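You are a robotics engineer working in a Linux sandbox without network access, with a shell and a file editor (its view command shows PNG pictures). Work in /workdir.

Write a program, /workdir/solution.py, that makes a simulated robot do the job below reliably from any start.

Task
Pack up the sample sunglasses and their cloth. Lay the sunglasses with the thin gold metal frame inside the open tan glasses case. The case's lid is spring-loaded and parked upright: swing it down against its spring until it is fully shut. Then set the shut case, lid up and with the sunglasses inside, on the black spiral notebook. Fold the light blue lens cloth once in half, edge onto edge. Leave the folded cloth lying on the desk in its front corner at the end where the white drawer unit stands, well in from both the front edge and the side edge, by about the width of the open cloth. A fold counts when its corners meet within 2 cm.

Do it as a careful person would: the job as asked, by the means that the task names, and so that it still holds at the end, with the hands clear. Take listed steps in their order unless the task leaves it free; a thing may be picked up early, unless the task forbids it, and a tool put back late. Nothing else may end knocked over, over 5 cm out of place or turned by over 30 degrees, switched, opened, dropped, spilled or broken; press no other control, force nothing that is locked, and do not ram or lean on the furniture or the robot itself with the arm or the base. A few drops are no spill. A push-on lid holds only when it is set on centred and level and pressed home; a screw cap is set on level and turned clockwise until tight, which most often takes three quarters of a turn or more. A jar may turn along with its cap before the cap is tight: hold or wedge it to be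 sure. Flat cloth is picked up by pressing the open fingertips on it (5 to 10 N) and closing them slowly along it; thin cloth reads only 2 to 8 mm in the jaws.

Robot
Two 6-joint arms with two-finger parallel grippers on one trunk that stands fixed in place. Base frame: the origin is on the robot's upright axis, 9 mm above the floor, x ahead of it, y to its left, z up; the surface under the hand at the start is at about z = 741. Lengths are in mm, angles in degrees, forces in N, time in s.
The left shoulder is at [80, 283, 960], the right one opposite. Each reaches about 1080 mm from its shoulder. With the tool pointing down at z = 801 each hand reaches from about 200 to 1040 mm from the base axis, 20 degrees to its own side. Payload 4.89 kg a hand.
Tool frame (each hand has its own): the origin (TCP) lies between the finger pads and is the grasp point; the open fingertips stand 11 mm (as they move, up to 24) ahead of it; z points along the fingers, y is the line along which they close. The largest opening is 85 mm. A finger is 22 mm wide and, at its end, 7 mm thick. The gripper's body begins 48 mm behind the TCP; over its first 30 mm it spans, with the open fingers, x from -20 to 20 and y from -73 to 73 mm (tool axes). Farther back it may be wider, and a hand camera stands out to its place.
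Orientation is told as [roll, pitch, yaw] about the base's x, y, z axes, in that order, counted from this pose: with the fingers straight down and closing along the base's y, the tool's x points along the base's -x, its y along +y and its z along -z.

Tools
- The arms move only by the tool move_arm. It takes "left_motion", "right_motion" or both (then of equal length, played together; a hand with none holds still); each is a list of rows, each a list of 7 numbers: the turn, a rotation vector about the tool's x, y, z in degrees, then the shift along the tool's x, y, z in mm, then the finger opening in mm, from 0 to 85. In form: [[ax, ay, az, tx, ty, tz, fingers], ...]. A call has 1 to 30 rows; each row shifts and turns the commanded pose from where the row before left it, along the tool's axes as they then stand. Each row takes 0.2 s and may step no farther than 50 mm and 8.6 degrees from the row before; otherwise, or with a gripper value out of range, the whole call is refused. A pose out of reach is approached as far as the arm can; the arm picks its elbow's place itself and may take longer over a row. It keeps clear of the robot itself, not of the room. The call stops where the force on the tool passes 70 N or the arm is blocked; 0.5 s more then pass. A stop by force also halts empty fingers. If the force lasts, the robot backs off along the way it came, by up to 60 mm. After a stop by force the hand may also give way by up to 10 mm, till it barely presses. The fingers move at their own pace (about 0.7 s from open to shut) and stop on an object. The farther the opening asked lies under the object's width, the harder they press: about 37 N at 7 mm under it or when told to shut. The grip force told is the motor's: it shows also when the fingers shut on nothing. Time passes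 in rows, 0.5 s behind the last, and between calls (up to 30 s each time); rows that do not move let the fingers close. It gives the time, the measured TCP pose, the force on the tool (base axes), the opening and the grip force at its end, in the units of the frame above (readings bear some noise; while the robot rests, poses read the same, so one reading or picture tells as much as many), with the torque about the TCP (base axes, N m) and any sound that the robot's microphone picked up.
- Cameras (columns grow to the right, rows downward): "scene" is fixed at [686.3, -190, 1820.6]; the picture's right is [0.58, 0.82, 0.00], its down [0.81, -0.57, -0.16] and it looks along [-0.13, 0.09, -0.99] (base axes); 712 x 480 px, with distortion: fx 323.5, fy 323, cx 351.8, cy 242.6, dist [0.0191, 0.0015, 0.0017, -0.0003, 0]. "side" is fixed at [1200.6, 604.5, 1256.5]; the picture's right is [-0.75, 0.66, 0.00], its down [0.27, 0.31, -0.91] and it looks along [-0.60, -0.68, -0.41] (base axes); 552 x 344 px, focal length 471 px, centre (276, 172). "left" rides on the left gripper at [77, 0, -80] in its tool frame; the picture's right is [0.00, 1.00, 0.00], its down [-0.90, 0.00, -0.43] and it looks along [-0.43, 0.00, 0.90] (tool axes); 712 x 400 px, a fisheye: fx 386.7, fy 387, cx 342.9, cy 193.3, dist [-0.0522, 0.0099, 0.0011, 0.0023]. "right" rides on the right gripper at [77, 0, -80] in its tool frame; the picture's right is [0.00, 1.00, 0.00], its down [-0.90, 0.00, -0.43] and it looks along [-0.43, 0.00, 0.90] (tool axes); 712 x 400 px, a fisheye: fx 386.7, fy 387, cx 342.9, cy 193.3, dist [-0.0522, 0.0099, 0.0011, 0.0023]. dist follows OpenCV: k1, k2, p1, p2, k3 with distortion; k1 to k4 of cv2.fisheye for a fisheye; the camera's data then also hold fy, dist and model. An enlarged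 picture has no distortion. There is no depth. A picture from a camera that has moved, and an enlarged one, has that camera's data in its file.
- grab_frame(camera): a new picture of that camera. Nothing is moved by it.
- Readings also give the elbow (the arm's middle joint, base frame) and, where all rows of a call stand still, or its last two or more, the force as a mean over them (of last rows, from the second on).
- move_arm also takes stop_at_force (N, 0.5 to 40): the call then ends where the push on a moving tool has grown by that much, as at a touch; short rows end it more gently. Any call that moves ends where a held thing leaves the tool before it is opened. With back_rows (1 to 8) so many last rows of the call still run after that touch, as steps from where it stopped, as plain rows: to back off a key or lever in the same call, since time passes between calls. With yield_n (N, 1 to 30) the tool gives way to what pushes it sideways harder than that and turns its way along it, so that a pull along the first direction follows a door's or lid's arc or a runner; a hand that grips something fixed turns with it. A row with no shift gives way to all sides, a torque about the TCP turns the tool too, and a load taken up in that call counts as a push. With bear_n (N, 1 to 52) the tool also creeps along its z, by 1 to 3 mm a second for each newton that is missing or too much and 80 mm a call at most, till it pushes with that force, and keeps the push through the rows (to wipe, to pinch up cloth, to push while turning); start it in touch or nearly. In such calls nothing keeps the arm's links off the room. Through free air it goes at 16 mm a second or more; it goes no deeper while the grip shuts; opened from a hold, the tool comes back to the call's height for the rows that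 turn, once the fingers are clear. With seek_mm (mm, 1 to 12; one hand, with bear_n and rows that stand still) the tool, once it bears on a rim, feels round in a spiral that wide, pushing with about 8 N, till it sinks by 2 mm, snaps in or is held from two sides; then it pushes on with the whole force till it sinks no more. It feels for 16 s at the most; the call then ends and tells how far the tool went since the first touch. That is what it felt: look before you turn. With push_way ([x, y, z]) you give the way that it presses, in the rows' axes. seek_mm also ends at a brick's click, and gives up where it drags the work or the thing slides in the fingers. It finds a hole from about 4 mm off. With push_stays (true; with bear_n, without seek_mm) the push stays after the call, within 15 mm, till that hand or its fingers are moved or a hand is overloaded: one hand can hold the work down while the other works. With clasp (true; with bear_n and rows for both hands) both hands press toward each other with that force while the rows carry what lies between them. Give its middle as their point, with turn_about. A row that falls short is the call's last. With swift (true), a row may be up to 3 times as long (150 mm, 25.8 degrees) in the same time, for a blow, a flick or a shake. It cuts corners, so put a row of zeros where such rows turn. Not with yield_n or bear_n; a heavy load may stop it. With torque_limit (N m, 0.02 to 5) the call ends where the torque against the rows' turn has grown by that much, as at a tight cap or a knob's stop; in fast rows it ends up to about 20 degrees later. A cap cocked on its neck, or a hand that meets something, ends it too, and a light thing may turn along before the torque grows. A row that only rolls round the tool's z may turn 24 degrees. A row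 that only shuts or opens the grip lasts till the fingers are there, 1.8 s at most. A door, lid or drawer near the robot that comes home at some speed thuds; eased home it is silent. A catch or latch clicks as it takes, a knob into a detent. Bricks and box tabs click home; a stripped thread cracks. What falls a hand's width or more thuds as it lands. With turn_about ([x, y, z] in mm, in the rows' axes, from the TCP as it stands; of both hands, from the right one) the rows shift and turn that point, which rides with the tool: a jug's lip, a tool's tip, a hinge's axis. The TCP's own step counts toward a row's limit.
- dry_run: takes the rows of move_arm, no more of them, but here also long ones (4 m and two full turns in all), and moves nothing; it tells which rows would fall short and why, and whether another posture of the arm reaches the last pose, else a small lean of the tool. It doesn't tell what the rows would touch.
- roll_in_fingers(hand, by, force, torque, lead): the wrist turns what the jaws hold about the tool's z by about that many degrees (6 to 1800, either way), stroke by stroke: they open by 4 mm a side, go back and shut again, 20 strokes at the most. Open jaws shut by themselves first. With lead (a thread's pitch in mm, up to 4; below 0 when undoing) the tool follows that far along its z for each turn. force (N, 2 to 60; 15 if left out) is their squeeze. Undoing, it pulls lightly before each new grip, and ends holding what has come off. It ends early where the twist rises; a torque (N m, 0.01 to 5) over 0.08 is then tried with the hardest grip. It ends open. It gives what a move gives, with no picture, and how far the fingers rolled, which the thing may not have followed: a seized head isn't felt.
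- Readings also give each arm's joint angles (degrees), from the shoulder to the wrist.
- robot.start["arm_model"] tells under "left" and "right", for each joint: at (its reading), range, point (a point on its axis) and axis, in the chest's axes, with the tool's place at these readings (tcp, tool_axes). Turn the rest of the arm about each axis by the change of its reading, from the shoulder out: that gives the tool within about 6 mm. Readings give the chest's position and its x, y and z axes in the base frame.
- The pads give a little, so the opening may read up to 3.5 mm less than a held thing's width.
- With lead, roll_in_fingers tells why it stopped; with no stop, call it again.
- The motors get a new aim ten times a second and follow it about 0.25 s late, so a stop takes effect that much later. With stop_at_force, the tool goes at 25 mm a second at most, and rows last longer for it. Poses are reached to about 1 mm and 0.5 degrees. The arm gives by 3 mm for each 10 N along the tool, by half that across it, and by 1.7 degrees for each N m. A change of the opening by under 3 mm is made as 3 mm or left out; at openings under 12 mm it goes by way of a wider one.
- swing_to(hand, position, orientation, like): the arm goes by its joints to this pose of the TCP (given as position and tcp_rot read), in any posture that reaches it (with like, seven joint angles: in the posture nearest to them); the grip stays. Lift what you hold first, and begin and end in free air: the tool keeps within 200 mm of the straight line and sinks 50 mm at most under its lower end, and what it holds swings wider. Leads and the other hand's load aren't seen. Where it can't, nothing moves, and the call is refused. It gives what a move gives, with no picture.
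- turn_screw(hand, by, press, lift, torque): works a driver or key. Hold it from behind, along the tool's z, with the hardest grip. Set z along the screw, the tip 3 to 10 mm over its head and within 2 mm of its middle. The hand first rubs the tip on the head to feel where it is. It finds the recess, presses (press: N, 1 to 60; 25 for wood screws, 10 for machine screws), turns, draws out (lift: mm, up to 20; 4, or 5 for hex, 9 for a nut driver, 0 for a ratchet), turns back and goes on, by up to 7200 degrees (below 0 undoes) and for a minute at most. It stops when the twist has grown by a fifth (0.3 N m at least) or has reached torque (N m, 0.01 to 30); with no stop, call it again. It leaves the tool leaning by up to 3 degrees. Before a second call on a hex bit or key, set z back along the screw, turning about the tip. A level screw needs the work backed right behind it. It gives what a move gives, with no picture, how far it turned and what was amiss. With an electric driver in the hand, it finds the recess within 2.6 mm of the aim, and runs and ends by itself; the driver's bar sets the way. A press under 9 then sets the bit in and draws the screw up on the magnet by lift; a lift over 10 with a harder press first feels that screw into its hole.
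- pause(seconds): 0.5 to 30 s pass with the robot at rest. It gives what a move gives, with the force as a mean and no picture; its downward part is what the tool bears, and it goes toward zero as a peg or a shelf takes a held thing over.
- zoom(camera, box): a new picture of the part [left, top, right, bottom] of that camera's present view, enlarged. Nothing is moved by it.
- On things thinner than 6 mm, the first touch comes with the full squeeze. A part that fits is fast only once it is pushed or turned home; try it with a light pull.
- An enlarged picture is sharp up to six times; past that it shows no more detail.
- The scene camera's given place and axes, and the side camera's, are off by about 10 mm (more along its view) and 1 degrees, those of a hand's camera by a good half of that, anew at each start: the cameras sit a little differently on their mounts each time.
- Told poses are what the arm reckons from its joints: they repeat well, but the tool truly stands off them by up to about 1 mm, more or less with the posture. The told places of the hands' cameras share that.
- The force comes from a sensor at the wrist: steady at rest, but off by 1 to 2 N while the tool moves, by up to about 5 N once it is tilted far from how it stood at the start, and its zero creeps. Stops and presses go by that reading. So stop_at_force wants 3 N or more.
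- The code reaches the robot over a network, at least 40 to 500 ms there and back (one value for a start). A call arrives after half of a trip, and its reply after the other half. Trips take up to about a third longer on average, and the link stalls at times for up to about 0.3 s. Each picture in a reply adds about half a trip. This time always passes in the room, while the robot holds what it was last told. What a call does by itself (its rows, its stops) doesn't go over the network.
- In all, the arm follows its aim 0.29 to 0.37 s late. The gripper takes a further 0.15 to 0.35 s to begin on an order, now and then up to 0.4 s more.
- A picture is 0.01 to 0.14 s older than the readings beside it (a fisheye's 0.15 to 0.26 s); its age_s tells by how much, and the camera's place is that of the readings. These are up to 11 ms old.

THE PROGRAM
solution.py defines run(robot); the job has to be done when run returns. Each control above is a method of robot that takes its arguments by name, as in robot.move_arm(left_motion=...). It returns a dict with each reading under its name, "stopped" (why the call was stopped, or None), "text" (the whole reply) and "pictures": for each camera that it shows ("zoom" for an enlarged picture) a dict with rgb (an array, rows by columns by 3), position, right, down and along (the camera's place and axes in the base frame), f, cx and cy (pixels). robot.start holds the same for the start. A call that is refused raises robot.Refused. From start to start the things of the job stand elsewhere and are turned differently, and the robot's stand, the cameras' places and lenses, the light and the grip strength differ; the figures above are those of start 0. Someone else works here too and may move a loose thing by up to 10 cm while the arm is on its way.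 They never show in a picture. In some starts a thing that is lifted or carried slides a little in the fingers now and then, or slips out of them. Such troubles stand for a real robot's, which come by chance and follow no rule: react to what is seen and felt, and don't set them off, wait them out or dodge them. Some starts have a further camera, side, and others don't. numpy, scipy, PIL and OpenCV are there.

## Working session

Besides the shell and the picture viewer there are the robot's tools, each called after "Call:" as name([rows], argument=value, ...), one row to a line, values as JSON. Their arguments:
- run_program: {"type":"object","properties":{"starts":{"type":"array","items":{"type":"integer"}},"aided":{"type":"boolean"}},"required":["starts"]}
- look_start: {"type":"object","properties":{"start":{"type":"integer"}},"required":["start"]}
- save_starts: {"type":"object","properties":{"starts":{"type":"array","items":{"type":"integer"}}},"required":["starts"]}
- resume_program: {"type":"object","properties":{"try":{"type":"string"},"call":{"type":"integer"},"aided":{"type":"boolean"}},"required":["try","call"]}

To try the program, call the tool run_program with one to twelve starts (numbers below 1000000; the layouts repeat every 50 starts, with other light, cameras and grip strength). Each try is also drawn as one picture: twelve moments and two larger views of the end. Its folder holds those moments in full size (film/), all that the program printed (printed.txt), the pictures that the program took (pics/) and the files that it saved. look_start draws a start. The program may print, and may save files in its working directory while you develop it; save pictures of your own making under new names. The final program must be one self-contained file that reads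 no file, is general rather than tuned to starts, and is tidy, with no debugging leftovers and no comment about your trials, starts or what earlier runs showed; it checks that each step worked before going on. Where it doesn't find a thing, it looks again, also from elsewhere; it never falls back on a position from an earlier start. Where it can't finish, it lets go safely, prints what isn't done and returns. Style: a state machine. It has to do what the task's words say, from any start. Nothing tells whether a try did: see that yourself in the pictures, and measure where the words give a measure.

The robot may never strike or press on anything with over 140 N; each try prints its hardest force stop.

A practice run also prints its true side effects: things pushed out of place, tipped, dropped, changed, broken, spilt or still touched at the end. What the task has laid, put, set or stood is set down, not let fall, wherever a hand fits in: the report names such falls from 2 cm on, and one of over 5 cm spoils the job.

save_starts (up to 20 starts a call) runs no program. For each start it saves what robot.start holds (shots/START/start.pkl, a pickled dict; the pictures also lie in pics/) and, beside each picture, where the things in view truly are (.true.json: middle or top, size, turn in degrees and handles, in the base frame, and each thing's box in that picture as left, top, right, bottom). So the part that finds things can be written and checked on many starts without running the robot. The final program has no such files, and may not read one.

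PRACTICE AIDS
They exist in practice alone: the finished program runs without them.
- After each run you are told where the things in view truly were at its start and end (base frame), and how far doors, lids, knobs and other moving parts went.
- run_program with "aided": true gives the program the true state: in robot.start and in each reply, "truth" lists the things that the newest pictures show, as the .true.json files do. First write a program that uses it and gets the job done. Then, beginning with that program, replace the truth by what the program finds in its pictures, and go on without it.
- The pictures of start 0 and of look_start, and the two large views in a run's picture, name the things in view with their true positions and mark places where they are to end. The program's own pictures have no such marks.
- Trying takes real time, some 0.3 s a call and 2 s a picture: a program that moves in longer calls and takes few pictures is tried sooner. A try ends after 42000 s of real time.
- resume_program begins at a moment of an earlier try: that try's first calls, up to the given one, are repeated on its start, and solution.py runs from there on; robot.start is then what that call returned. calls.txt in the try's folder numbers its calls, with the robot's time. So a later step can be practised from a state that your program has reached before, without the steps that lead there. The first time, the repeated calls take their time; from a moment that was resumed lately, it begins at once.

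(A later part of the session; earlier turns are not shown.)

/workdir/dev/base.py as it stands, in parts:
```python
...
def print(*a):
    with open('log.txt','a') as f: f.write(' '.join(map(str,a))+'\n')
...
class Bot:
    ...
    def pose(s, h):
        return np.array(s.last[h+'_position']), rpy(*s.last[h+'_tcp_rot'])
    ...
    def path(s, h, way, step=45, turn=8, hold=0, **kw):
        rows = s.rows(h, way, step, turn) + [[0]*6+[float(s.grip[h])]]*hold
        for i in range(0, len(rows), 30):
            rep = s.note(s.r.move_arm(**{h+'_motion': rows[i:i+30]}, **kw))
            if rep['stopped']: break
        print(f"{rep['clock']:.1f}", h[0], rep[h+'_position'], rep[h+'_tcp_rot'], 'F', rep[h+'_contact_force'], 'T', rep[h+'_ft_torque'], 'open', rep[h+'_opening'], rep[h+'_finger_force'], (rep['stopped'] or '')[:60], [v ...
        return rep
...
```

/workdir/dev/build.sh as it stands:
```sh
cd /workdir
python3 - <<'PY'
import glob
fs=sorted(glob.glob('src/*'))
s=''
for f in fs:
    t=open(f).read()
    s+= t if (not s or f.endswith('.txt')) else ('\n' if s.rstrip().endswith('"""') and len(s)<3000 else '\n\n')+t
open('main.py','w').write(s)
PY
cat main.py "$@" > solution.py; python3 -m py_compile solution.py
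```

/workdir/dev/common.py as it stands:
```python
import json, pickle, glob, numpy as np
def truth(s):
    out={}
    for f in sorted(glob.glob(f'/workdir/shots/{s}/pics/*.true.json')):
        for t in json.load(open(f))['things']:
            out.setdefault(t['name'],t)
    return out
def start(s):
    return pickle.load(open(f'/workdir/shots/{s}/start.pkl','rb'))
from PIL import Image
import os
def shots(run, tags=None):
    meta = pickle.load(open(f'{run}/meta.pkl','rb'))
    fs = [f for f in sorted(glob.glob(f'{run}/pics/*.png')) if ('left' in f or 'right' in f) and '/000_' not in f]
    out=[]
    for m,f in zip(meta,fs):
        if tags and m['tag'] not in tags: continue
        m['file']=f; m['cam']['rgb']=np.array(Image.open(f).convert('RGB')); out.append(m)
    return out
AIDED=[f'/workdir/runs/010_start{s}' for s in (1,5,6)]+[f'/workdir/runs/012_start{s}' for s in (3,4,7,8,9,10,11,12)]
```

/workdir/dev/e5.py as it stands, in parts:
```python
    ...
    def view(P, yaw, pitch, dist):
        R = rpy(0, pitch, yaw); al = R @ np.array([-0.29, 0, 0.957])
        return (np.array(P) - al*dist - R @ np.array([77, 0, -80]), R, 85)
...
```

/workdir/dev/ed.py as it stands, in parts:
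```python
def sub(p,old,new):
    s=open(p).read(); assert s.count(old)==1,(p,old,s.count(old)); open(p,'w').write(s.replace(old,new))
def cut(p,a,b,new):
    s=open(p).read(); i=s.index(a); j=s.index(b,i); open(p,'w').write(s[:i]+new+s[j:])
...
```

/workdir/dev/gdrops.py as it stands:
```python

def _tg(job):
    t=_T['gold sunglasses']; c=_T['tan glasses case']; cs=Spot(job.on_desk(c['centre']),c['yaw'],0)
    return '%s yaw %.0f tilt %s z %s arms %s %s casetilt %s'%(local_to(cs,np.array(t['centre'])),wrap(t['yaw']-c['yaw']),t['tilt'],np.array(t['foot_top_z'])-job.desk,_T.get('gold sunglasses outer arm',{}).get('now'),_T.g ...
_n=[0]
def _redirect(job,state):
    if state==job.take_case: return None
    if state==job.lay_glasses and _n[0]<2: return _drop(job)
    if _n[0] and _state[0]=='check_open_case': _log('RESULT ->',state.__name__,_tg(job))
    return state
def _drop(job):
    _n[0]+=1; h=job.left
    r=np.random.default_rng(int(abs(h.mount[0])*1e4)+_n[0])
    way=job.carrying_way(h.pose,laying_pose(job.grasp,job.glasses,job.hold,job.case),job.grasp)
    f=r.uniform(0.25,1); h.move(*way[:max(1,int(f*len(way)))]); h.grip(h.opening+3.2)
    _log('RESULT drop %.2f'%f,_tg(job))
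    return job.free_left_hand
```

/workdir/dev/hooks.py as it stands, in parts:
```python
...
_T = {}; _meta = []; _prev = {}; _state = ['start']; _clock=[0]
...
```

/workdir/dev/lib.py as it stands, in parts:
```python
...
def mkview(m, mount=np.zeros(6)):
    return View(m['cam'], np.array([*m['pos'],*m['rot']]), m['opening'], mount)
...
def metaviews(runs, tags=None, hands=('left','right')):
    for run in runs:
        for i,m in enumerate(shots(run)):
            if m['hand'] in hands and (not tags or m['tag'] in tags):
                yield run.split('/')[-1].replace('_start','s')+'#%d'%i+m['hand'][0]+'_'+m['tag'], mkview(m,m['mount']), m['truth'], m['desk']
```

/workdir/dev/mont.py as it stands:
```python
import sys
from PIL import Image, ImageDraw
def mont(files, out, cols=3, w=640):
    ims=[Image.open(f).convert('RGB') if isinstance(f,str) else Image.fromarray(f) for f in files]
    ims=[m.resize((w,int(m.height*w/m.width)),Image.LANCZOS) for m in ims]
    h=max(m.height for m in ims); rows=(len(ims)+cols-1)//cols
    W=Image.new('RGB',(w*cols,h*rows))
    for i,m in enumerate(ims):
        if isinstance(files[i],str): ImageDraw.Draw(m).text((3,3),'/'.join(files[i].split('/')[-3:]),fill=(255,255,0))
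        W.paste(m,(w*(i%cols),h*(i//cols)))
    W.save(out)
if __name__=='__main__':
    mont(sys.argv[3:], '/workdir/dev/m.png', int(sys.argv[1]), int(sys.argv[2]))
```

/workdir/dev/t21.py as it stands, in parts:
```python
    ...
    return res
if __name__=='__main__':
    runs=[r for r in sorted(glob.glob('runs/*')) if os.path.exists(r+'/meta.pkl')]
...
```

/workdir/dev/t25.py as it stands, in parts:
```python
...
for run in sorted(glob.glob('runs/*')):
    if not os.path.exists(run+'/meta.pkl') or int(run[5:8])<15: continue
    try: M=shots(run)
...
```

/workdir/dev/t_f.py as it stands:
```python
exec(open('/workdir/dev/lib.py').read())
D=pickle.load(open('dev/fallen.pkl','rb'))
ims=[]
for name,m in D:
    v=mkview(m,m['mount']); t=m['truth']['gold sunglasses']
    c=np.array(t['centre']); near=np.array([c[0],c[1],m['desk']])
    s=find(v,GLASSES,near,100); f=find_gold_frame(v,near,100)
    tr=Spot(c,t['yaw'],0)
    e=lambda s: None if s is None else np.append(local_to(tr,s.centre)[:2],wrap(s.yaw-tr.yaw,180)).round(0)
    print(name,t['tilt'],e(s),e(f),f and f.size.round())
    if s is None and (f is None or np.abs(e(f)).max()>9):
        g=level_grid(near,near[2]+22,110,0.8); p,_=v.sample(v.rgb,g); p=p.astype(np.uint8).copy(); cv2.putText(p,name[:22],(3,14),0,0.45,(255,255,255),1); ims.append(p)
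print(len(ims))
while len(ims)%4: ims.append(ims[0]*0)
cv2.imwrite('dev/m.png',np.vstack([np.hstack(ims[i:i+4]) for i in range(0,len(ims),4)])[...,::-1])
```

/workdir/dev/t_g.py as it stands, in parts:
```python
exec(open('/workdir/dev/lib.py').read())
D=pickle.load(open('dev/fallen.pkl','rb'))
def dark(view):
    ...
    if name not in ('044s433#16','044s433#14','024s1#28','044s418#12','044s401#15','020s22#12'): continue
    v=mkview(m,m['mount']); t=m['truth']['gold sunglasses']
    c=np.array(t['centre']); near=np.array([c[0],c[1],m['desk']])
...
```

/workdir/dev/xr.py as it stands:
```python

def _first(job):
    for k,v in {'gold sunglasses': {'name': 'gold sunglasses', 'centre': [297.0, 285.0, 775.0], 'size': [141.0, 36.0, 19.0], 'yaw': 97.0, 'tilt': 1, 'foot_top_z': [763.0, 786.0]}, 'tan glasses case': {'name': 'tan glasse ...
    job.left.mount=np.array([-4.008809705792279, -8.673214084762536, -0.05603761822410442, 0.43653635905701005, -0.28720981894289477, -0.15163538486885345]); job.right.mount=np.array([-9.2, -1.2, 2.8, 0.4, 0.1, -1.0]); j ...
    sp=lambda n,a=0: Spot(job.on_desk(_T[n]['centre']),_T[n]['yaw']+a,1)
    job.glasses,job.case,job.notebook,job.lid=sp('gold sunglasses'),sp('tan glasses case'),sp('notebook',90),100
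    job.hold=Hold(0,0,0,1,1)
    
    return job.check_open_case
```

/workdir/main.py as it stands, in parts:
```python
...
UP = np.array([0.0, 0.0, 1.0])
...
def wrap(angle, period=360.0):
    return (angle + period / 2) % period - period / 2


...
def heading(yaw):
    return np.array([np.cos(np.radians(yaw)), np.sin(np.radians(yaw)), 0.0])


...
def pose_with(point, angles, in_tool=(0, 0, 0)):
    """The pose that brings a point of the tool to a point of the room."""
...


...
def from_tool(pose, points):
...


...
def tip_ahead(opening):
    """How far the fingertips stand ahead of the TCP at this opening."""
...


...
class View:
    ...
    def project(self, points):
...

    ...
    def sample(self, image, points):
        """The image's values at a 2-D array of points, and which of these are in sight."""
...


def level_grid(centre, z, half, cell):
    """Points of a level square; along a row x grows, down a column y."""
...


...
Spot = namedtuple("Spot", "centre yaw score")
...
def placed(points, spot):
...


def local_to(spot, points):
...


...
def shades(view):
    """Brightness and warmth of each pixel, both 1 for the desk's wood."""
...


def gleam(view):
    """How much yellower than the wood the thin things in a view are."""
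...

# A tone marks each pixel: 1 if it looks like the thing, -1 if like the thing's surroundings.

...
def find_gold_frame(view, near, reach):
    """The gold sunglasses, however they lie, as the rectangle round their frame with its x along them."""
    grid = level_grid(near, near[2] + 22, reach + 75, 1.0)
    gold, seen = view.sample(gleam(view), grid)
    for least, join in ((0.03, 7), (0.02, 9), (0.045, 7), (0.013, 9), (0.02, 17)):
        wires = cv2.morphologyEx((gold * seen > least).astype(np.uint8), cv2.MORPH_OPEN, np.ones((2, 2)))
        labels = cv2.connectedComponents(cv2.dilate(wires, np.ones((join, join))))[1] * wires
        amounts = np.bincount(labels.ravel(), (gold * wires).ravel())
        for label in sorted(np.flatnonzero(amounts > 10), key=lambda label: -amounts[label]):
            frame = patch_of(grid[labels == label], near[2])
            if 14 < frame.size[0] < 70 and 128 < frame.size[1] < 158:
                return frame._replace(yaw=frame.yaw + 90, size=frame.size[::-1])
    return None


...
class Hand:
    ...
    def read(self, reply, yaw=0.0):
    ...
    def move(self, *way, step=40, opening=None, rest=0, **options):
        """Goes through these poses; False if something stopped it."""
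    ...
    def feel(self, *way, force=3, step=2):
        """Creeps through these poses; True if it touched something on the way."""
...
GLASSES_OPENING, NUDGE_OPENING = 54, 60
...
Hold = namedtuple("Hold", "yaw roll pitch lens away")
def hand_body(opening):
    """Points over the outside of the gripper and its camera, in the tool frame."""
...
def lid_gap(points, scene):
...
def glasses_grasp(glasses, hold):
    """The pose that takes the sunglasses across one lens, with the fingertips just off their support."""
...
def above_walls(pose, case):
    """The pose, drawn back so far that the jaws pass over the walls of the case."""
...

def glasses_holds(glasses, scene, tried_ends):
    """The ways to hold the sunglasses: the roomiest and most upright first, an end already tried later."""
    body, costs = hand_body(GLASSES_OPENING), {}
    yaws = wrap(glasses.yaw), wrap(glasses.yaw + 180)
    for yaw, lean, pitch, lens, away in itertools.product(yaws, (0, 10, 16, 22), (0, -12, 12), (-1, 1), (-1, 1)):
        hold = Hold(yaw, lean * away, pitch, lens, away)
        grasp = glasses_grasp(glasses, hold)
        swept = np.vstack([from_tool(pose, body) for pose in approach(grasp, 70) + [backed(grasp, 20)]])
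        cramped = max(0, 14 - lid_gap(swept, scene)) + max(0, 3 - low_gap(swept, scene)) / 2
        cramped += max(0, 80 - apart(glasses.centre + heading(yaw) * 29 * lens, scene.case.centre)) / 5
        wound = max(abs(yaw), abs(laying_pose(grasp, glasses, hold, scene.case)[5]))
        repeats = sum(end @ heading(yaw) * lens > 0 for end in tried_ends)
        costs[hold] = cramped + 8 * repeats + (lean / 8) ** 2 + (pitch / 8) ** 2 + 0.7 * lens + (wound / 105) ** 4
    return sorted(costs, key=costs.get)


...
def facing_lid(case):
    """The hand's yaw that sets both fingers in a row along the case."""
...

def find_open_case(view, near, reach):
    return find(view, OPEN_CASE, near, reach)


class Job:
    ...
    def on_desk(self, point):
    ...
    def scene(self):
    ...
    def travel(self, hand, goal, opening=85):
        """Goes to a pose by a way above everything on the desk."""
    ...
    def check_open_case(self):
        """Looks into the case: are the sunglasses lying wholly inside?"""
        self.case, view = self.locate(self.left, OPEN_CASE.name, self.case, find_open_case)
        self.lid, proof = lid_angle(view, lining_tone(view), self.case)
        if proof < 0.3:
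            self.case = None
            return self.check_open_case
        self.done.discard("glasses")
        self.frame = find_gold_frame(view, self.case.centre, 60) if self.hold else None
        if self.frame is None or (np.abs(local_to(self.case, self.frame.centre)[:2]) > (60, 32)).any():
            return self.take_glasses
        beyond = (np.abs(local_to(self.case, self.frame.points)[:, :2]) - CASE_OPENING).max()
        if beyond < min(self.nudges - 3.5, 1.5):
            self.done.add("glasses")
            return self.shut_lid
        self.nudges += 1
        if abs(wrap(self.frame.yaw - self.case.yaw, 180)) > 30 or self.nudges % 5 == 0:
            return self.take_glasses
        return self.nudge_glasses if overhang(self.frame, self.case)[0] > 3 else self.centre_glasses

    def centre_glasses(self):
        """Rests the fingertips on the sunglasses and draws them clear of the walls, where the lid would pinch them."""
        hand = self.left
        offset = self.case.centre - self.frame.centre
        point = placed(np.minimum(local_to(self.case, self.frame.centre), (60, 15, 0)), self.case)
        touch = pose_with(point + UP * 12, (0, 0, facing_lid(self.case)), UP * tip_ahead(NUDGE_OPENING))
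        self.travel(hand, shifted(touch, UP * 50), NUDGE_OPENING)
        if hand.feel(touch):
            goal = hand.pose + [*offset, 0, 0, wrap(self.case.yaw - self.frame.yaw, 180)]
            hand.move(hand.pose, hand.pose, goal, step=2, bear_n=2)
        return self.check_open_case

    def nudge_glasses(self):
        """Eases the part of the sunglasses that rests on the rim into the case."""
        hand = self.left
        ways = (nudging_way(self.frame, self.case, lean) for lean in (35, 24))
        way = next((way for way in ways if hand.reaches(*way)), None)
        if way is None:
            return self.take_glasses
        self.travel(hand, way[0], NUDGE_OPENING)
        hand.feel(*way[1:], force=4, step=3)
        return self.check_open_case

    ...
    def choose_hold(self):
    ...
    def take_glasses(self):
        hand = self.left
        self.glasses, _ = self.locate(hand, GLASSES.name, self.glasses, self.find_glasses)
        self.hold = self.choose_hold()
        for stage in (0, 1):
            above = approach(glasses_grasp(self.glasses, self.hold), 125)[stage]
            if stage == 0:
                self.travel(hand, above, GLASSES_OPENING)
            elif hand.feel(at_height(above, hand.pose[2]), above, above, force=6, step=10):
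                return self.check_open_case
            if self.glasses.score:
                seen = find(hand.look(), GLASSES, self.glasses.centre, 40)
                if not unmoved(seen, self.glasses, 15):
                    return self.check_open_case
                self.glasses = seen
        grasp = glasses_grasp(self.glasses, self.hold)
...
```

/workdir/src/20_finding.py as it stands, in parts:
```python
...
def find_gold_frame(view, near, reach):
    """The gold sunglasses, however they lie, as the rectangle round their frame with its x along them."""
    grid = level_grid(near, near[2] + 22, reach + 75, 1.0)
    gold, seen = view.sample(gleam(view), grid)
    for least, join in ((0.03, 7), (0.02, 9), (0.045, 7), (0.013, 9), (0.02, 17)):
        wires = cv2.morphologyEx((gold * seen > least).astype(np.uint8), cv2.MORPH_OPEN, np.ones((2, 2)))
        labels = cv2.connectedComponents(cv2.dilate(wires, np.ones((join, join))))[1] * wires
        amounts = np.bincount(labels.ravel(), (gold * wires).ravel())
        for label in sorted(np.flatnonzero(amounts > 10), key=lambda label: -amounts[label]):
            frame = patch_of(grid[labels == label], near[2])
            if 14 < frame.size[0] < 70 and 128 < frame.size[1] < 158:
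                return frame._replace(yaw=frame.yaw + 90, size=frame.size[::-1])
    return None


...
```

View /workdir/dev/m.png

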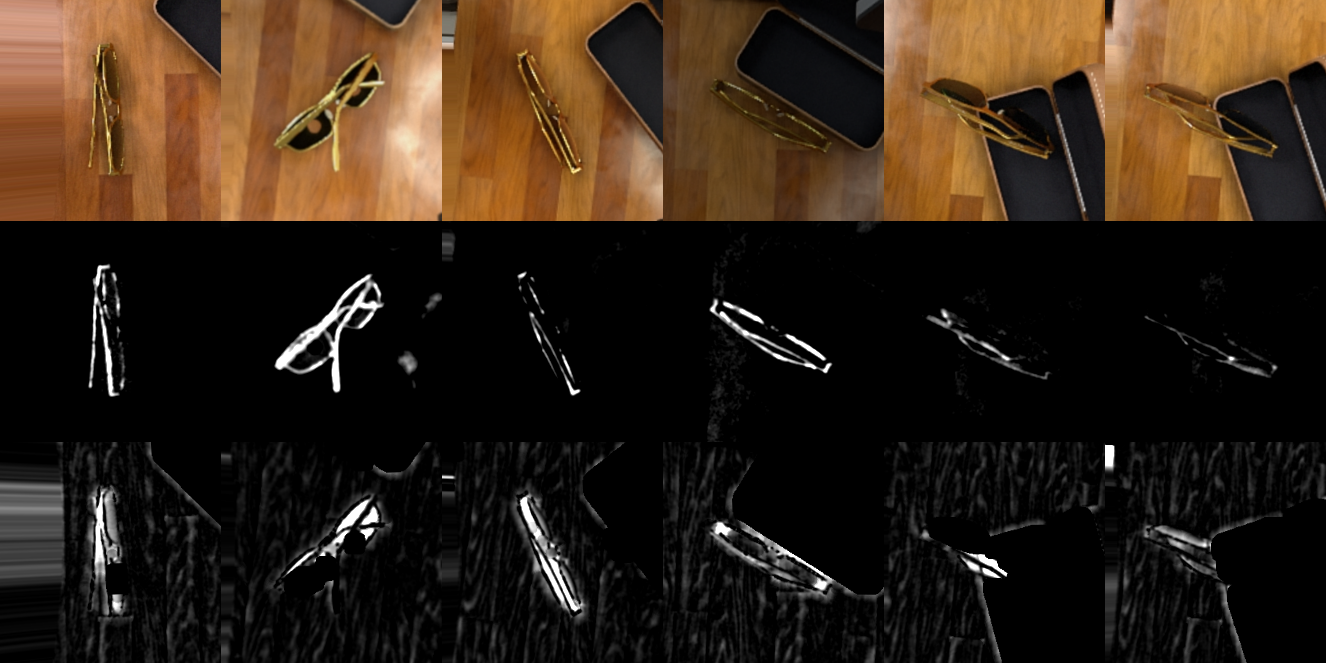

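```bash
cd /workdir && cp -r src dev/src_bak_044 && cat > /tmp/e.py <<'EOF'
exec(open('dev/ed.py').read())
sub(F,'''# A tone marks each pixel''','''def streaks(view):
    """How much darker than the wood beside them the thin things in a view are."""
    bright = shades(view)[0]
    beside = cv2.morphologyEx(bright, cv2.MORPH_CLOSE, np.ones((13, 13)))
    return (beside - bright) * (cv2.erode(beside, np.ones((15, 15))) > 0.6)


# A tone marks each pixel''')
sub(F,'''    for least, join in ((0.03, 7), (0.02, 9), (0.045, 7), (0.013, 9), (0.02, 17)):
        wires = cv2.morphologyEx((gold * seen > least)''','''    cues = gold, np.maximum(gold, 0.15 * view.sample(streaks(view), grid)[0])
    for cue, (least, join) in itertools.product(cues, ((0.03, 7), (0.02, 9), (0.045, 7), (0.013, 9), (0.02, 17))):
        wires = cv2.morphologyEx((cue * seen > least)''')
sub(P,'''def glasses_holds(''','''def way_off_case(glasses, case):
    """The direction that leads from the case's nearest wall out over the desk, never towards the lid."""
    x, y, _ = local_to(case, glasses.centre)
    return heading(case.yaw + np.degrees(np.arctan2(min(y, -1), x - np.clip(x, -45, 45))))


def fingertips_on(point, yaw):
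    return pose_with(point, (0, 0, yaw), UP * tip_ahead(NUDGE_OPENING))


def glasses_holds(''')
cut(J,'    def centre_glasses(self):','    def nudge_glasses(self):','''    def drag_glasses(self, point, yaw, shift, spin=0):
        """Rests the fingertips on the sunglasses and draws them along."""
        hand = self.left
        self.travel(hand, fingertips_on(point + UP * 62, yaw), NUDGE_OPENING)
        if hand.feel(fingertips_on(point + UP * 12, yaw)):
            hand.move(hand.pose, hand.pose, hand.pose + [*shift, 0, 0, spin], step=2, bear_n=2)
        return self.check_open_case

    def centre_glasses(self):
        """Draws the sunglasses in the case clear of its walls, where the lid would pinch them."""
        point = placed(np.minimum(local_to(self.case, self.frame.centre), (60, 15, 0)), self.case)
        return self.drag_glasses(point, facing_lid(self.case), self.case.centre - self.frame.centre,
                                 wrap(self.case.yaw - self.frame.yaw, 180))

    def draw_glasses_off_case(self):
        """Draws sunglasses that lean on the case out onto the desk, where the jaws get round them."""
        self.tried_ends = []
        point, shift = self.glasses.centre, 45 * way_off_case(self.glasses, self.case)

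        def room(yaw):
            return lid_gap(from_tool(fingertips_on(point + UP * 20, yaw), hand_body(NUDGE_OPENING)), self.scene())

        yaws = sorted((wrap(self.glasses.yaw + side) for side in (-90, 90)), key=abs)
        yaw = next((yaw for yaw in yaws if abs(yaw) < 130 and room(yaw) > 3), None)
        if yaw is None:
            return self.take_glasses
        self.glasses = self.glasses._replace(centre=point + shift)
        return self.drag_glasses(point, yaw, shift)

''')
sub(J,'''        self.hold = self.choose_hold()
        for stage''','''        self.hold = self.choose_hold()
        grasp = glasses_grasp(self.glasses, self.hold)
        if self.tried_ends and not lies_in(self.case, self.glasses) and above_walls(grasp, self.case)[2] > grasp[2] + 4:
            return self.draw_glasses_off_case
        for stage''')
sub(J,'''if self.frame is None or (np.abs(local_to(self.case, self.frame.centre)[:2]) > (60, 32)).any():''','''if self.frame is None or not lies_in(self.case, self.frame):''')
sub(J,'''def find_open_case(''','''def lies_in(case, glasses):
    return (np.abs(local_to(case, glasses.centre)[:2]) <= (60, 32)).all()


def find_open_case(''')
EOF
python3 /tmp/e.py; cat dev/ed.py; bash dev/build.sh dev/hooks.py dev/gdrops.py && python3 dev/t_f.py | grep -E "433|024s1#28"; grep -n "def nudge_glasses" -B3 main.py
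```

```text
def sub(p,old,new):
    s=open(p).read(); assert s.count(old)==1,(p,old,s.count(old)); open(p,'w').write(s.replace(old,new))
def cut(p,a,b,new):
    s=open(p).read(); i=s.index(a); j=s.index(b,i); open(p,'w').write(s[:i]+new+s[j:])
G,F,M,P,J,C=['/workdir/src/'+n for n in ('10_geometry.py','20_finding.py','30_motion.py','40_planning.py','50_job.py','60_cloth.py.txt')]
024s1#28 158 [ 3. -0.  2.] None None
044s433#12 34 None [ 3. 17.  4.] [135.  22.]
044s433#14 35 None [ 2. 18.  4.] [135.  22.]
044s433#16 51 None None None
949-        self.glasses = self.glasses._replace(centre=point + shift)
950-        return self.drag_glasses(point, yaw, shift)
951-
952:    def nudge_glasses(self):
```

```bash
cd /workdir && cat > dev/t_h.py <<'EOF'
exec(open('/workdir/dev/lib.py').read())
D=dict(pickle.load(open('dev/fallen.pkl','rb')))
_p=patch_of
def patch_of(*a):
    r=_p(*a); print(r.size); return r
m=D['044s433#16']; v=mkview(m,m['mount']); t=m['truth']['gold sunglasses']
c=np.array(t['centre']); near=np.array([c[0],c[1],m['desk']])
find_gold_frame(v,near,100)
grid=level_grid(near,near[2]+22,110,1.0); gold,seen=v.sample(gleam(v),grid); cue=np.maximum(gold,0.15*v.sample(streaks(v),grid)[0])
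ims=[cv2.morphologyEx((cue>l).astype(np.uint8), cv2.MORPH_OPEN, np.ones((2, 2)))*255 for l in (0.03,0.02,0.013)]
print([(gold*(i>0)).sum() for i in ims])
cv2.imwrite('dev/m.png',np.hstack(ims))
EOF
python3 dev/t_h.py
```

```text
[ 24.29 115.93]
[ 76.4 182. ]
[np.float32(5.630225), np.float32(9.343752), np.float32(12.720638)]
```

View /workdir/dev/m.png

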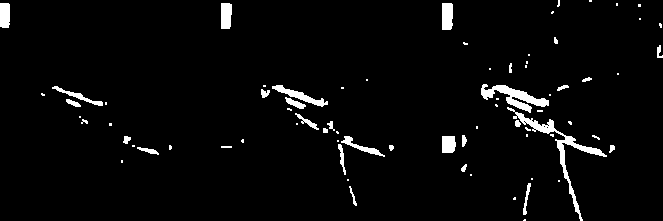

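```bash
cd /workdir && cat > dev/t_i.py <<'EOF'
exec(open('/workdir/dev/lib.py').read())
from multiprocessing import Pool
cv2.setNumThreads(1)
def st(view,er):
    bright = shades(view)[0]
    beside = cv2.morphologyEx(bright, cv2.MORPH_CLOSE, np.ones((13, 13)))
    return (beside - bright) * (cv2.erode(beside, np.ones((er, er))) > 0.6)
def fg(view,near,reach,passes,amount):
    grid = level_grid(near, near[2] + 22, reach + 75, 1.0)
    gold, seen = view.sample(gleam(view), grid)
    dk=view.sample(st(view,23),grid)[0]
    for least, join, op, w in passes:
        cue=np.maximum(gold,w*dk)
        wires = cv2.morphologyEx((cue * seen > least).astype(np.uint8), cv2.MORPH_OPEN, np.ones((op, op)))
        labels = cv2.connectedComponents(cv2.dilate(wires, np.ones((join, join))))[1] * wires
        amounts = np.bincount(labels.ravel(), (gold * wires).ravel())
        for label in sorted(np.flatnonzero(amounts > amount), key=lambda label: -amounts[label]):
            frame = patch_of(grid[labels == label], near[2])
            if 14 < frame.size[0] < 70 and 128 < frame.size[1] < 158:
                return frame._replace(yaw=frame.yaw + 90, size=frame.size[::-1])
base=[(a,b,2,0) for a,b in ((0.03, 7), (0.02, 9), (0.045, 7), (0.013, 9), (0.02, 17))]
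V={'base':(base,10),'thin':(base+[(0.013,17,1,0)],6),'thin2':(base+[(0.02,17,1,0),(0.013,13,1,0)],6),'dark':(base+[(0.02,17,2,0.15)],6)}
def one(run):
    out=[]
    try: L=list(metaviews([run],hands=('left',)))
    except Exception as e: return out
    for name,v,T,z in L:
        t=T.get('gold sunglasses')
        if not t or not any(k in name for k in('take_glasses','check_open_case')): continue
        c=np.array(t['centre']); d=np.linalg.norm(c-v.position)
        px=v.project(c)
        if d<270 or d>400 or not (150<px[0]<560 and 90<px[1]<260): continue
        near=np.array([c[0],c[1],z]); tr=Spot(c,t['yaw'],0); r={}
        for k,(p,a) in V.items():
            f=fg(v,near,100,p,a)
            r[k]='none' if f is None else 'ok' if np.abs(local_to(tr,f.centre)[:2]).max()<19 and abs(wrap(f.yaw-tr.yaw,180))<15 else 'bad'
        out.append((name,r))
    return out
if __name__=='__main__':
    runs=sorted(r for r in glob.glob('/workdir/runs/0[1-4]*') if os.path.exists(r+'/meta.pkl'))
    R=sum(Pool(8).map(one,runs),[])
    print(len(R))
    for k in V: print(k,Counter(r[k] for _,r in R))
    for n,r in R:
        if set(r.values())!={'ok'}: print(n,list(r.values()))
EOF
sed -i '1a import os' dev/t_i.py; time python3 dev/t_i.py | head -60
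```

```text
266
base Counter({'ok': 255, 'none': 8, 'bad': 3})
thin Counter({'ok': 258, 'none': 5, 'bad': 3})
thin2 Counter({'ok': 258, 'none': 5, 'bad': 3})
dark Counter({'ok': 258, 'none': 5, 'bad': 3})
015s20#7l_check_open_case ['none', 'none', 'none', 'none']
023s23#1l_take_glasses ['none', 'none', 'none', 'none']
023s23#5l_check_open_case ['none', 'none', 'none', 'none']
024s1#25l_check_open_case ['bad', 'bad', 'bad', 'bad']
024s1#27l_check_open_case ['none', 'none', 'none', 'none']
024s1#28l_take_glasses ['none', 'none', 'none', 'none']
024s39#11l_check_open_case ['bad', 'bad', 'bad', 'bad']
024s39#12l_take_glasses ['bad', 'bad', 'bad', 'bad']
044s433#16l_take_glasses ['none', 'ok', 'ok', 'ok']
044s433#19l_take_glasses ['none', 'ok', 'ok', 'ok']
044s433#21l_take_glasses ['none', 'ok', 'ok', 'ok']
real	0m45.671s
user	1m13.963s
sys	0m13.861s
```

```bash
cd /workdir && cp dev/src_bak_044/20_finding.py src/ && cat > /tmp/e.py <<'EOF'
exec(open('dev/ed.py').read())
sub(F,'''    for least, join in ((0.03, 7), (0.02, 9), (0.045, 7), (0.013, 9), (0.02, 17)):
        wires = cv2.morphologyEx((gold * seen > least).astype(np.uint8), cv2.MORPH_OPEN, np.ones((2, 2)))''','''    for least, thick, join in ((0.03, 2, 7), (0.02, 2, 9), (0.045, 2, 7), (0.013, 2, 9), (0.02, 2, 17), (0.013, 1, 17)):
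        wires = cv2.morphologyEx((gold * seen > least).astype(np.uint8), cv2.MORPH_OPEN, np.ones((thick, thick)))''')
sub(F,'amounts > 10','amounts > 6')
sub(P,'''def glasses_holds(''','''def dragging_yaw(glasses, scene):
    """The hand's yaw that sets both fingers in a row along the sunglasses; None if the lid is in the way."""
    yaws = sorted((wrap(glasses.yaw + side) for side in (-90, 90)), key=abs)
    bodies = (from_tool(fingertips_on(glasses.centre + UP * 20, yaw), hand_body(NUDGE_OPENING)) for yaw in yaws)
    return next((yaw for yaw, body in zip(yaws, bodies) if abs(yaw) < 130 and lid_gap(body, scene) > 3), None)


def glasses_holds(''')
cut(J,'    def draw_glasses_off_case(self):','    def nudge_glasses(self):','''    def draw_glasses_off_case(self):
        """Draws sunglasses that lean on the case out onto the desk, where the jaws get round them."""
        leaning, shift = self.glasses, 45 * way_off_case(self.glasses, self.case)
        self.glasses, self.tried_ends = leaning._replace(centre=leaning.centre + shift), []
        return self.drag_glasses(leaning.centre, dragging_yaw(leaning, self.scene()), shift)

''')
sub(J,'''        if self.tried_ends and not lies_in(self.case, self.glasses) and above_walls(grasp, self.case)[2] > grasp[2] + 4:
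''','''        leaning = not lies_in(self.case, self.glasses) and above_walls(grasp, self.case)[2] > grasp[2] + 4
        if leaning and self.tried_ends and dragging_yaw(self.glasses, self.scene()) is not None:
''')
EOF
python3 /tmp/e.py; bash dev/build.sh dev/hooks.py dev/gdrops.py
```

```text
(no output)
```

Call:
run_program(starts=[429,433,418], aided=true)

```text
start 429: the program ran to its end; ended at 172 s after 87 calls; force stops 0; side effects: none; picture: runs/045_start429/film.png
truly, at the start (base frame, mm): gold sunglasses middle [297.0, 285.0, 761.0], turned 97.0 degrees; tan case top [483.0, 315.0, 747.0], turned -125.0 degrees; tan case lid middle [533.0, 280.0, 803.0], turned to 100.0 degrees (shut 0.0, open 100.0); tan glasses case middle [483.0, 315.0, 756.0], turned -125.0 degrees; notebook middle [434.0, 114.0, 751.0], turned 102.0 degrees; lens cloth middle [490.0, -114.0, 745.0], its own corners [[404.0, -51.0, 745.0], [427.0, -200.0, 745.0], [575.0, -176.0, 745.0], [552.0, -28.0, 745.0]], 100% lying open; desk right corner top [490.0, -119.0, 745.0], turned -85.0 degrees; caliper middle [683.0, -101.0, 747.0], turned -85.0 degrees; caliper slide middle [680.0, -34.0, 748.0], slid to 0.0 (shut 0.0, open 150.0); eraser middle [674.0, 73.0, 751.0], turned -15.0 degrees; black felt pen cap middle [717.0, 225.0, 751.0], turned -115.0 degrees
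truly, at the end (base frame, mm): gold sunglasses middle [493.0, 302.0, 763.0], turned 55.0 degrees; tan case top [491.0, 309.0, 747.0], turned -124.0 degrees; tan case lid middle [491.0, 309.0, 782.0], turned to -0.0 degrees (shut 0.0, open 100.0); tan glasses case middle [491.0, 309.0, 756.0], turned -124.0 degrees; notebook middle [434.0, 114.0, 751.0], turned 102.0 degrees; lens cloth middle [490.0, -114.0, 745.0], its own corners [[404.0, -51.0, 745.0], [427.0, -200.0, 745.0], [575.0, -176.0, 745.0], [552.0, -28.0, 745.0]], 100% lying open; desk right corner top [490.0, -119.0, 745.0], turned -85.0 degrees; gold sunglasses outer arm middle [488.0, 320.0, 750.0], turned to 1.3 degrees (shut 0.0, open 86.0); black felt pen cap middle [717.0, 225.0, 751.0], turned -115.0 degrees; eraser middle [674.0, 73.0, 751.0], turned -15.0 degrees; ruler roller middle [827.0, 339.0, 754.0], turned to 0.1 degrees (shut 0.0, open 360.0); rolling ruler middle [844.0, 351.0, 755.0], turned -56.0 degrees; sports frame study sheet middle [895.0, 398.0, 745.0], its own corners [[743.0, 488.0, 746.0], [769.0, 273.0, 745.0], [1046.0, 307.0, 745.0], [1020.0, 522.0, 745.0]], 100% lying open; caliper slide middle [680.0, -34.0, 748.0], slid to 0.0 (shut 0.0, open 150.0); black felt pen middle [832.0, 582.0, 750.0], turned -44.0 degrees
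truly, parts that move: tan case lid turns from 0 (shut) to 100 (open) degrees: 100 at the start, -0 to 100 on the way, -0 at the end; caliper slide slides from 0 (shut) to 150 (open) mm: 0 at the start, 0 to 0 on the way, 0 at the end; gold sunglasses outer arm turns from 0 (shut) to 86 (open) degrees: 1.2 at the start, 0.9 to 4.1 on the way, 1.3 at the end; ruler roller turns from 0 (shut) to 360 (open) degrees: 0.1 at the start, 0.1 to 0.1 on the way, 0.1 at the end; gold sunglasses inner arm turns from 0 (shut) to 86 (open) degrees: -0 at the start, -0 to -0 on the way, -0 at the end

start 433: the program ran to its end; ended at 173 s after 89 calls; force stops 0; side effects: none; picture: runs/045_start433/film.png
truly, at the start (base frame, mm): gold sunglasses middle [307.0, 159.0, 770.0], turned -80.0 degrees; tan case top [437.0, 350.0, 756.0], turned -103.0 degrees; tan case lid middle [497.0, 335.0, 812.0], turned to 100.0 degrees (shut 0.0, open 100.0); tan glasses case middle [437.0, 350.0, 765.0], turned -103.0 degrees; notebook middle [447.0, 19.0, 760.0], turned 5.0 degrees; lens cloth middle [493.0, -177.0, 754.0], its own corners [[407.0, -115.0, 754.0], [430.0, -263.0, 754.0], [579.0, -240.0, 754.0], [556.0, -92.0, 754.0]], 100% lying open; desk right corner top [493.0, -182.0, 754.0], turned -85.0 degrees; caliper slide middle [684.0, -98.0, 757.0], slid to 0.0 (shut 0.0, open 150.0); caliper middle [687.0, -165.0, 756.0], turned -85.0 degrees; black felt pen middle [837.0, 517.0, 759.0], turned -44.0 degrees; eraser middle [678.0, 8.0, 760.0], turned -15.0 degrees; ruler roller middle [832.0, 274.0, 763.0], turned to 0.1 degrees (shut 0.0, open 360.0); rolling ruler middle [849.0, 286.0, 764.0], turned -56.0 degrees; sunglasses sketch middle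 [816.0, 618.0, 754.0], its own corners [[640.0, 635.0, 754.0], [755.0, 453.0, 754.0], [992.0, 601.0, 754.0], [877.0, 784.0, 754.0]], 100% lying open; black felt pen cap middle [721.0, 161.0, 761.0], turned -115.0 degrees; sports frame study sheet middle [899.0, 333.0, 754.0], its own corners [[748.0, 423.0, 755.0], [773.0, 209.0, 754.0], [1051.0, 242.0, 754.0], [1025.0, 456.0, 754.0]], 100% lying open
truly, at the end (base frame, mm): gold sunglasses middle [451.0, 388.0, 761.0], turned 72.0 degrees; tan case top [454.0, 392.0, 756.0], turned -97.0 degrees; tan case lid middle [454.0, 392.0, 791.0], turned to -0.0 degrees (shut 0.0, open 100.0); tan glasses case middle [454.0, 392.0, 765.0], turned -97.0 degrees; notebook middle [447.0, 19.0, 760.0], turned 5.0 degrees; lens cloth middle [493.0, -177.0, 754.0], its own corners [[407.0, -115.0, 754.0], [430.0, -263.0, 754.0], [579.0, -240.0, 754.0], [556.0, -92.0, 754.0]], 100% lying open; desk right corner top [493.0, -182.0, 754.0], turned -85.0 degrees; black felt pen cap middle [721.0, 161.0, 761.0], turned -115.0 degrees; ruler roller middle [832.0, 274.0, 763.0], turned to 0.1 degrees (shut 0.0, open 360.0); black felt pen middle [837.0, 517.0, 759.0], turned -44.0 degrees; rolling ruler middle [849.0, 286.0, 764.0], turned -56.0 degrees; caliper middle [687.0, -165.0, 756.0], turned -85.0 degrees; sunglasses sketch middle [816.0, 618.0, 754.0], its own corners [[640.0, 635.0, 754.0], [755.0, 453.0, 754.0], [992.0, 601.0, 754.0], [877.0, 784.0, 754.0]], 100% lying open
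truly, parts that move: tan case lid turns from 0 (shut) to 100 (open) degrees: 100 at the start, -0 to 100 on the way, -0 at the end; caliper slide slides from 0 (shut) to 150 (open) mm: 0 at the start, 0 to 0 on the way, 0 at the end; ruler roller turns from 0 (shut) to 360 (open) degrees: 0.1 at the start, 0.1 to 0.1 on the way, 0.1 at the end; gold sunglasses inner arm turns from 0 (shut) to 86 (open) degrees: -0 at the start, -0 to 1.5 on the way, -0 at the end; gold sunglasses outer arm turns from 0 (shut) to 86 (open) degrees: 1.2 at the start, 1.2 to 5.3 on the way, 1.3 at the end

start 418: the program ran to its end; ended at 199 s after 100 calls; force stops 0; side effects: none; picture: runs/045_start418/film.png
truly, at the start (base frame, mm): gold sunglasses middle [359.0, 366.0, 770.0], turned -105.0 degrees; tan case top [498.0, 203.0, 756.0], turned -148.0 degrees; tan case lid middle [531.0, 152.0, 812.0], turned to 100.0 degrees (shut 0.0, open 100.0); tan glasses case middle [498.0, 203.0, 765.0], turned -148.0 degrees; notebook middle [457.0, 7.0, 760.0], turned 2.0 degrees; lens cloth middle [494.0, -192.0, 754.0], its own corners [[411.0, -125.0, 754.0], [427.0, -274.0, 754.0], [576.0, -259.0, 754.0], [560.0, -110.0, 754.0]], 100% lying open; desk right corner top [494.0, -197.0, 754.0], turned -88.0 degrees; caliper middle [688.0, -189.0, 756.0], turned -88.0 degrees; caliper slide middle [688.0, -122.0, 757.0], slid to 0.0 (shut 0.0, open 150.0); eraser middle [688.0, -15.0, 760.0], turned -18.0 degrees; gold sunglasses outer arm middle [369.0, 351.0, 757.0], turned to 1.2 degrees (shut 0.0, open 86.0); gold sunglasses inner arm middle [374.0, 376.0, 761.0], turned to -0.0 degrees (shut 0.0, open 86.0); black felt pen cap middle [738.0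, 135.0, 761.0], turned -118.0 degrees
truly, at the end (base frame, mm): gold sunglasses middle [505.0, 192.0, 773.0], turned -146.0 degrees; tan case top [504.0, 193.0, 756.0], turned -149.0 degrees; tan case lid middle [504.0, 193.0, 791.0], turned to -0.0 degrees (shut 0.0, open 100.0); tan glasses case middle [504.0, 193.0, 765.0], turned -149.0 degrees; notebook middle [457.0, 7.0, 760.0], turned 2.0 degrees; lens cloth middle [494.0, -192.0, 754.0], its own corners [[411.0, -125.0, 754.0], [427.0, -274.0, 754.0], [576.0, -259.0, 754.0], [560.0, -110.0, 754.0]], 100% lying open; desk right corner top [494.0, -197.0, 754.0], turned -88.0 degrees; black felt pen cap middle [738.0, 135.0, 761.0], turned -118.0 degrees; eraser middle [688.0, -15.0, 760.0], turned -18.0 degrees; ruler roller middle [854.0, 243.0, 763.0], turned to 0.1 degrees (shut 0.0, open 360.0); rolling ruler middle [872.0, 254.0, 764.0], turned -59.0 degrees; caliper slide middle [688.0, -122.0, 757.0], slid to 0.0 (shut 0.0, open 150.0); caliper middle [688.0, -189.0, 756.0], turned -88.0 degrees; sports frame study sheet middle [924.0, 298.0, 754.0], its own corners [[778.0, 396.0, 755.0], [793.0, 180.0, 754.0], [1071.0, 200.0, 754.0], [1056.0, 415.0, 754.0]], 100% lying open
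truly, parts that move: tan case lid turns from 0 (shut) to 100 (open) degrees: 100 at the start, -0 to 100 on the way, -0 at the end; caliper slide slides from 0 (shut) to 150 (open) mm: 0 at the start, 0 to 0 on the way, 0 at the end; gold sunglasses outer arm turns from 0 (shut) to 86 (open) degrees: 1.2 at the start, 1.2 to 1.5 on the way, 1.3 at the end; gold sunglasses inner arm turns from 0 (shut) to 86 (open) degrees: -0 at the start, -0 to -0 on the way, -0 at the end; ruler roller turns from 0 (shut) to 360 (open) degrees: 0.1 at the start, 0.1 to 0.1 on the way, 0.1 at the end
```

```bash
cd /workdir && for s in 429 433 418; do echo == $s; grep -E "RESULT|STATE (draw|centre|nudge)|STUCK|END" runs/045_start$s/log.txt | cut -c1-200 | head -50; done
```

```text
== 429
RESULT drop 0.49 [ 75.  -63.5  15.3] yaw -172 tilt 1 z [ 4.3 26.3] arms 1.3 -0.0 casetilt 0
RESULT -> take_glasses [ 75.  -63.5  15.3] yaw -172 tilt 1 z [ 4.3 26.3] arms 1.3 -0.0 casetilt 0
RESULT drop 0.87 [19.  -6.2 23.3] yaw -177 tilt 8 z [ 3.3 42.3] arms 4.1 -0.0 casetilt 0
RESULT -> nudge_glasses [19.  -6.2 23.3] yaw -177 tilt 8 z [ 3.3 42.3] arms 4.1 -0.0 casetilt 0
STATE nudge_glasses desk 745.7 100 
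RESULT -> centre_glasses [ 8.1 -2.9 17.3] yaw 177 tilt 1 z [ 6.3 29.3] arms 1.2 -0.0 casetilt 0
STATE centre_glasses desk 745.7 100 
RESULT -> shut_lid [ 6.7 -2.6 17.3] yaw 177 tilt 1 z [ 6.3 29.3] arms 1.2 -0.0 casetilt 0
END 171.8 {'survey': 1, 'check_open_case': 5, 'take_glasses': 2, 'free_left_hand': 2, 'nudge_glasses': 1, 'centre_glasses': 1, 'shut_lid': 1, 'press_lid_home': 1, 'check_shut_case': 1}
== 433
RESULT drop 0.61 [115.5 -24.6   3.1] yaw 106 tilt 161 z [-10.9  18.1] arms 5.3 0.9 casetilt 0
RESULT -> take_glasses [115.5 -24.6   3.1] yaw 106 tilt 161 z [-10.9  18.1] arms 5.3 0.9 casetilt 0
RESULT drop 0.79 [ 53.7 -18.6  20.1] yaw 166 tilt 159 z [-10.9  51.1] arms 2.5 -0.0 casetilt 0
RESULT -> nudge_glasses [ 53.7 -18.6  20.1] yaw 166 tilt 159 z [-10.9  51.1] arms 2.5 -0.0 casetilt 0
STATE nudge_glasses desk 754.9 100 
RESULT -> shut_lid [ 5.3 -2.4  6.1] yaw 167 tilt 161 z [-8.9 21.1] arms 1.3 -0.0 casetilt 0
END 172.4 {'survey': 1, 'check_open_case': 4, 'take_glasses': 2, 'free_left_hand': 2, 'nudge_glasses': 1, 'shut_lid': 1, 'press_lid_home': 1, 'check_shut_case': 1}
== 418
RESULT drop 0.45 [   8.7 -106.8   15. ] yaw -2 tilt 1 z [ 4. 27.] arms 1.3 -0.0 casetilt 0
RESULT -> take_glasses [   8.7 -106.8   15. ] yaw -2 tilt 1 z [ 4. 27.] arms 1.3 -0.0 casetilt 0
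RESULT drop 0.46 [  47.7 -112.4   15. ] yaw 43 tilt 1 z [ 4. 27.] arms 1.3 -0.0 casetilt 0
RESULT -> take_glasses [  47.7 -112.4   15. ] yaw 43 tilt 1 z [ 4. 27.] arms 1.3 -0.0 casetilt 0
RESULT -> shut_lid [-1.7  1.1 18. ] yaw -4 tilt 1 z [ 6. 29.] arms 1.2 -0.0 casetilt 0
END 198.1 {'survey': 1, 'check_open_case': 4, 'take_glasses': 3, 'free_left_hand': 3, 'lay_glasses': 1, 'shut_lid': 1, 'press_lid_home': 1, 'check_shut_case': 1}
```

```bash
cd /workdir && cat dev/mkresume.py; for s in 429 433 418; do echo == $s; grep -n -m1 -A8 "RESULT drop" runs/044_start$s/log.txt | cut -c1-150; sed -n 40,52p runs/044_start$s/calls.txt | cut -c1-100; done
```

```text
# usage: mkresume.py run state [extra python]  -> dev/xr.py
import sys,pickle,numpy as np
meta=pickle.load(open(f'/workdir/runs/{sys.argv[1]}/meta.pkl','rb'))
import re
cal=re.findall(r'cal \(array\((\[.*?\])\)',open(f'/workdir/runs/{sys.argv[1]}/log.txt').read())
L=[m for m in meta if m['hand']=='left'][-1]; R=[m for m in meta if m['hand']=='right'][-1]
rm=R['mount'].tolist() if R['mount'].any() else eval(cal[-1] if len(cal)>2 else cal[0])
T=[m for m in meta if m['tag']!='survey'][0]['truth']
keep={k:T[k] for k in ('gold sunglasses','tan glasses case','notebook')}
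open('/workdir/dev/xr.py','w').write(f'''
def _first(job):
    for k,v in {keep!r}.items(): _T.setdefault(k,v)
    job.left.mount=np.array({L['mount'].tolist()}); job.right.mount=np.array({rm}); job.desk={float(L['desk'])}; job.desk_felt=True
    sp=lambda n,a=0: Spot(job.on_desk(_T[n]['centre']),_T[n]['yaw']+a,1)
    job.glasses,job.case,job.notebook,job.lid=sp('gold sunglasses'),sp('tan glasses case'),sp('notebook',90),100
    job.hold=Hold(0,0,0,1,1)
    {sys.argv[3] if len(sys.argv)>3 else ''}
    return job.{sys.argv[2]}
''')
== 429
50:RESULT drop 0.64 [ 51.5 -54.3  20.2] yaw -159 tilt 13 z [ 1.2 38.2] arms 1.3 -0.0 casetilt 0
51-STATE free_left_hand desk 745.8 100 
52-  67.2 l [398.0, 279.0, 810.1] [-6.2, -0.1, 71.0] F [-0.2, 0.2, 0.0] open 49.2 0.0  
53-  69.2 l [394.3, 280.0, 844.8] [-6.2, -0.1, 71.0] F [-0.3, 0.6, 0.1] open 49.2 0.1  
54-  70.6 l [389.7, 281.9, 894.3] [-6.3, 0.0, 71.0] F [-0.4, 0.5, 0.3] open 49.2 0.0  
55-STATE check_open_case desk 745.8 100 
56-  73.9 l [534.3, 315.0, 966.2] [0.1, 17.2, 0.0] F [-0.7, -1.4, 0.5] open 85.2 0.0  
57-   pic 11
58-   find open case [484.3 314.7 745.8] -124.9 score 0.97 err [-0.5  1.2  0.1]
40 75.9 s move_arm
41 76.1 s grab_frame
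42 76.5 s dry_run
43 76.6 s dry_run
44 76.8 s dry_run
45 80.4 s move_arm
46 80.7 s grab_frame
47 85.4 s move_arm
48 85.6 s grab_frame
49 86.8 s move_arm
50 90.3 s move_arm
51 91.3 s move_arm
52 94.3 s move_arm
== 433
49:RESULT drop 0.72 [ 72.  -18.3  25.9] yaw 122 tilt 34 z [-0.1 51.9] arms 2.2 -0.0 casetilt 0
50-STATE free_left_hand desk 755.1 100 
51-  68.2 l [369.5, 280.3, 820.1] [-7.6, 0.1, 30.2] F [-0.3, -0.6, 0.1] open 48.0 0.0  
52-  70.2 l [366.8, 283.6, 854.3] [-7.6, 0.1, 30.2] F [0.6, -0.6, -0.1] open 48.0 0.0  
53-  71.6 l [364.1, 289.0, 904.0] [-7.6, 0.1, 30.2] F [-0.2, -0.2, -0.3] open 48.0 0.0  
54-STATE check_open_case desk 755.1 100 
55-  74.0 l [487.5, 349.0, 976.1] [0.2, 17.3, 0.0] F [-0.1, -0.3, -0.8] open 85.2 0.0  
56-   pic 11
57-   find open case [436.9 348.9 755.1] -103.3 score 0.97 err [ 1.1  0.1 -0.3]
40 76.3 s grab_frame
41 76.7 s dry_run
42 76.9 s dry_run
43 77.2 s dry_run
44 79.4 s move_arm
45 84.0 s move_arm
46 85.0 s move_arm
47 87.6 s move_arm
48 88.6 s move_arm
49 91.4 s move_arm
50 93.0 s move_arm
51 94.6 s pause
52 96.9 s move_arm
== 418
49:RESULT drop 0.53 [ 23.4 -51.2  17.8] yaw -3 tilt 101 z [-2.2 36.8] arms 1.3 -0.0 casetilt 0
50-STATE free_left_hand desk 755.2 100 
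51-  71.7 l [407.1, 261.7, 818.8] [-4.8, 0.1, 54.3] F [-0.3, 0.8, -0.3] open 47.1 0.1  
52-  73.8 l [405.4, 263.3, 853.5] [-4.8, 0.1, 54.3] F [0.3, 0.8, -0.4] open 47.1 0.1  
53-  75.4 l [401.4, 266.5, 903.5] [-4.8, 0.1, 54.3] F [0.0, 0.6, -0.2] open 47.1 0.0  
54-STATE check_open_case desk 755.2 100 
55-  78.5 l [547.2, 202.3, 975.6] [-0.3, 17.1, -0.4] F [-0.4, 1.3, 0.0] open 85.2 0.1  
56-   pic 11
57-   find open case [499.1 201.5 755.2] -147.9 score 1.00 err [0.7 1.3 0.1]
40 81.3 s grab_frame
41 83.3 s move_arm
42 83.7 s grab_frame
43 84.2 s dry_run
44 84.5 s dry_run
45 84.9 s dry_run
46 87.4 s move_arm
47 92.2 s move_arm
48 93.3 s move_arm
49 97.4 s move_arm
50 98.5 s move_arm
51 101.5 s move_arm
52 103.4 s move_arm
```

```bash
cd /workdir && cat > dev/mkres2.py <<'EOF'
# usage: mkres2.py run:picindex ...   (picindex = check_open_case picture after the drop) -> dev/xr.py
import sys,pickle,numpy as np
E=[]
for a in sys.argv[1:]:
    r,i=a.split(':'); m=pickle.load(open(f'/workdir/runs/{r}/meta.pkl','rb'))[int(i)]
    E.append((list(map(float,m['pos'])),m['mount'].tolist(),float(m['desk']),{k:m['truth'][k] for k in ('gold sunglasses','tan glasses case','notebook')}))
open('/workdir/dev/xr.py','w').write(f'''
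def _first(job):
    _,mount,desk,T=min({E!r},key=lambda e:np.linalg.norm(job.left.pose[:3]-e[0]))
    for k,v in T.items(): _T.setdefault(k,v)
    job.left.mount=np.array(mount); job.desk=desk; job.desk_felt=True
    sp=lambda n,a=0: Spot(job.on_desk(_T[n]['centre']),_T[n]['yaw']+a,1)
    job.glasses,job.case,job.notebook,job.lid=sp('gold sunglasses'),sp('tan glasses case'),sp('notebook',90),100
    job.hold=Hold(0,0,0,1,1); _n[0]=2
    return job.check_open_case
''')
EOF
python3 dev/mkres2.py 044_start429:11 044_start433:11 044_start418:11; bash dev/build.sh dev/hooks.py dev/gdrops.py dev/xr.py; for s in 429 433 418; do grep -E " (73.9|74.0|78.5) s" runs/044_start$s/calls.txt; done
```

```text
38 73.9 s move_arm
37 74.0 s move_arm
37 78.5 s move_arm
```

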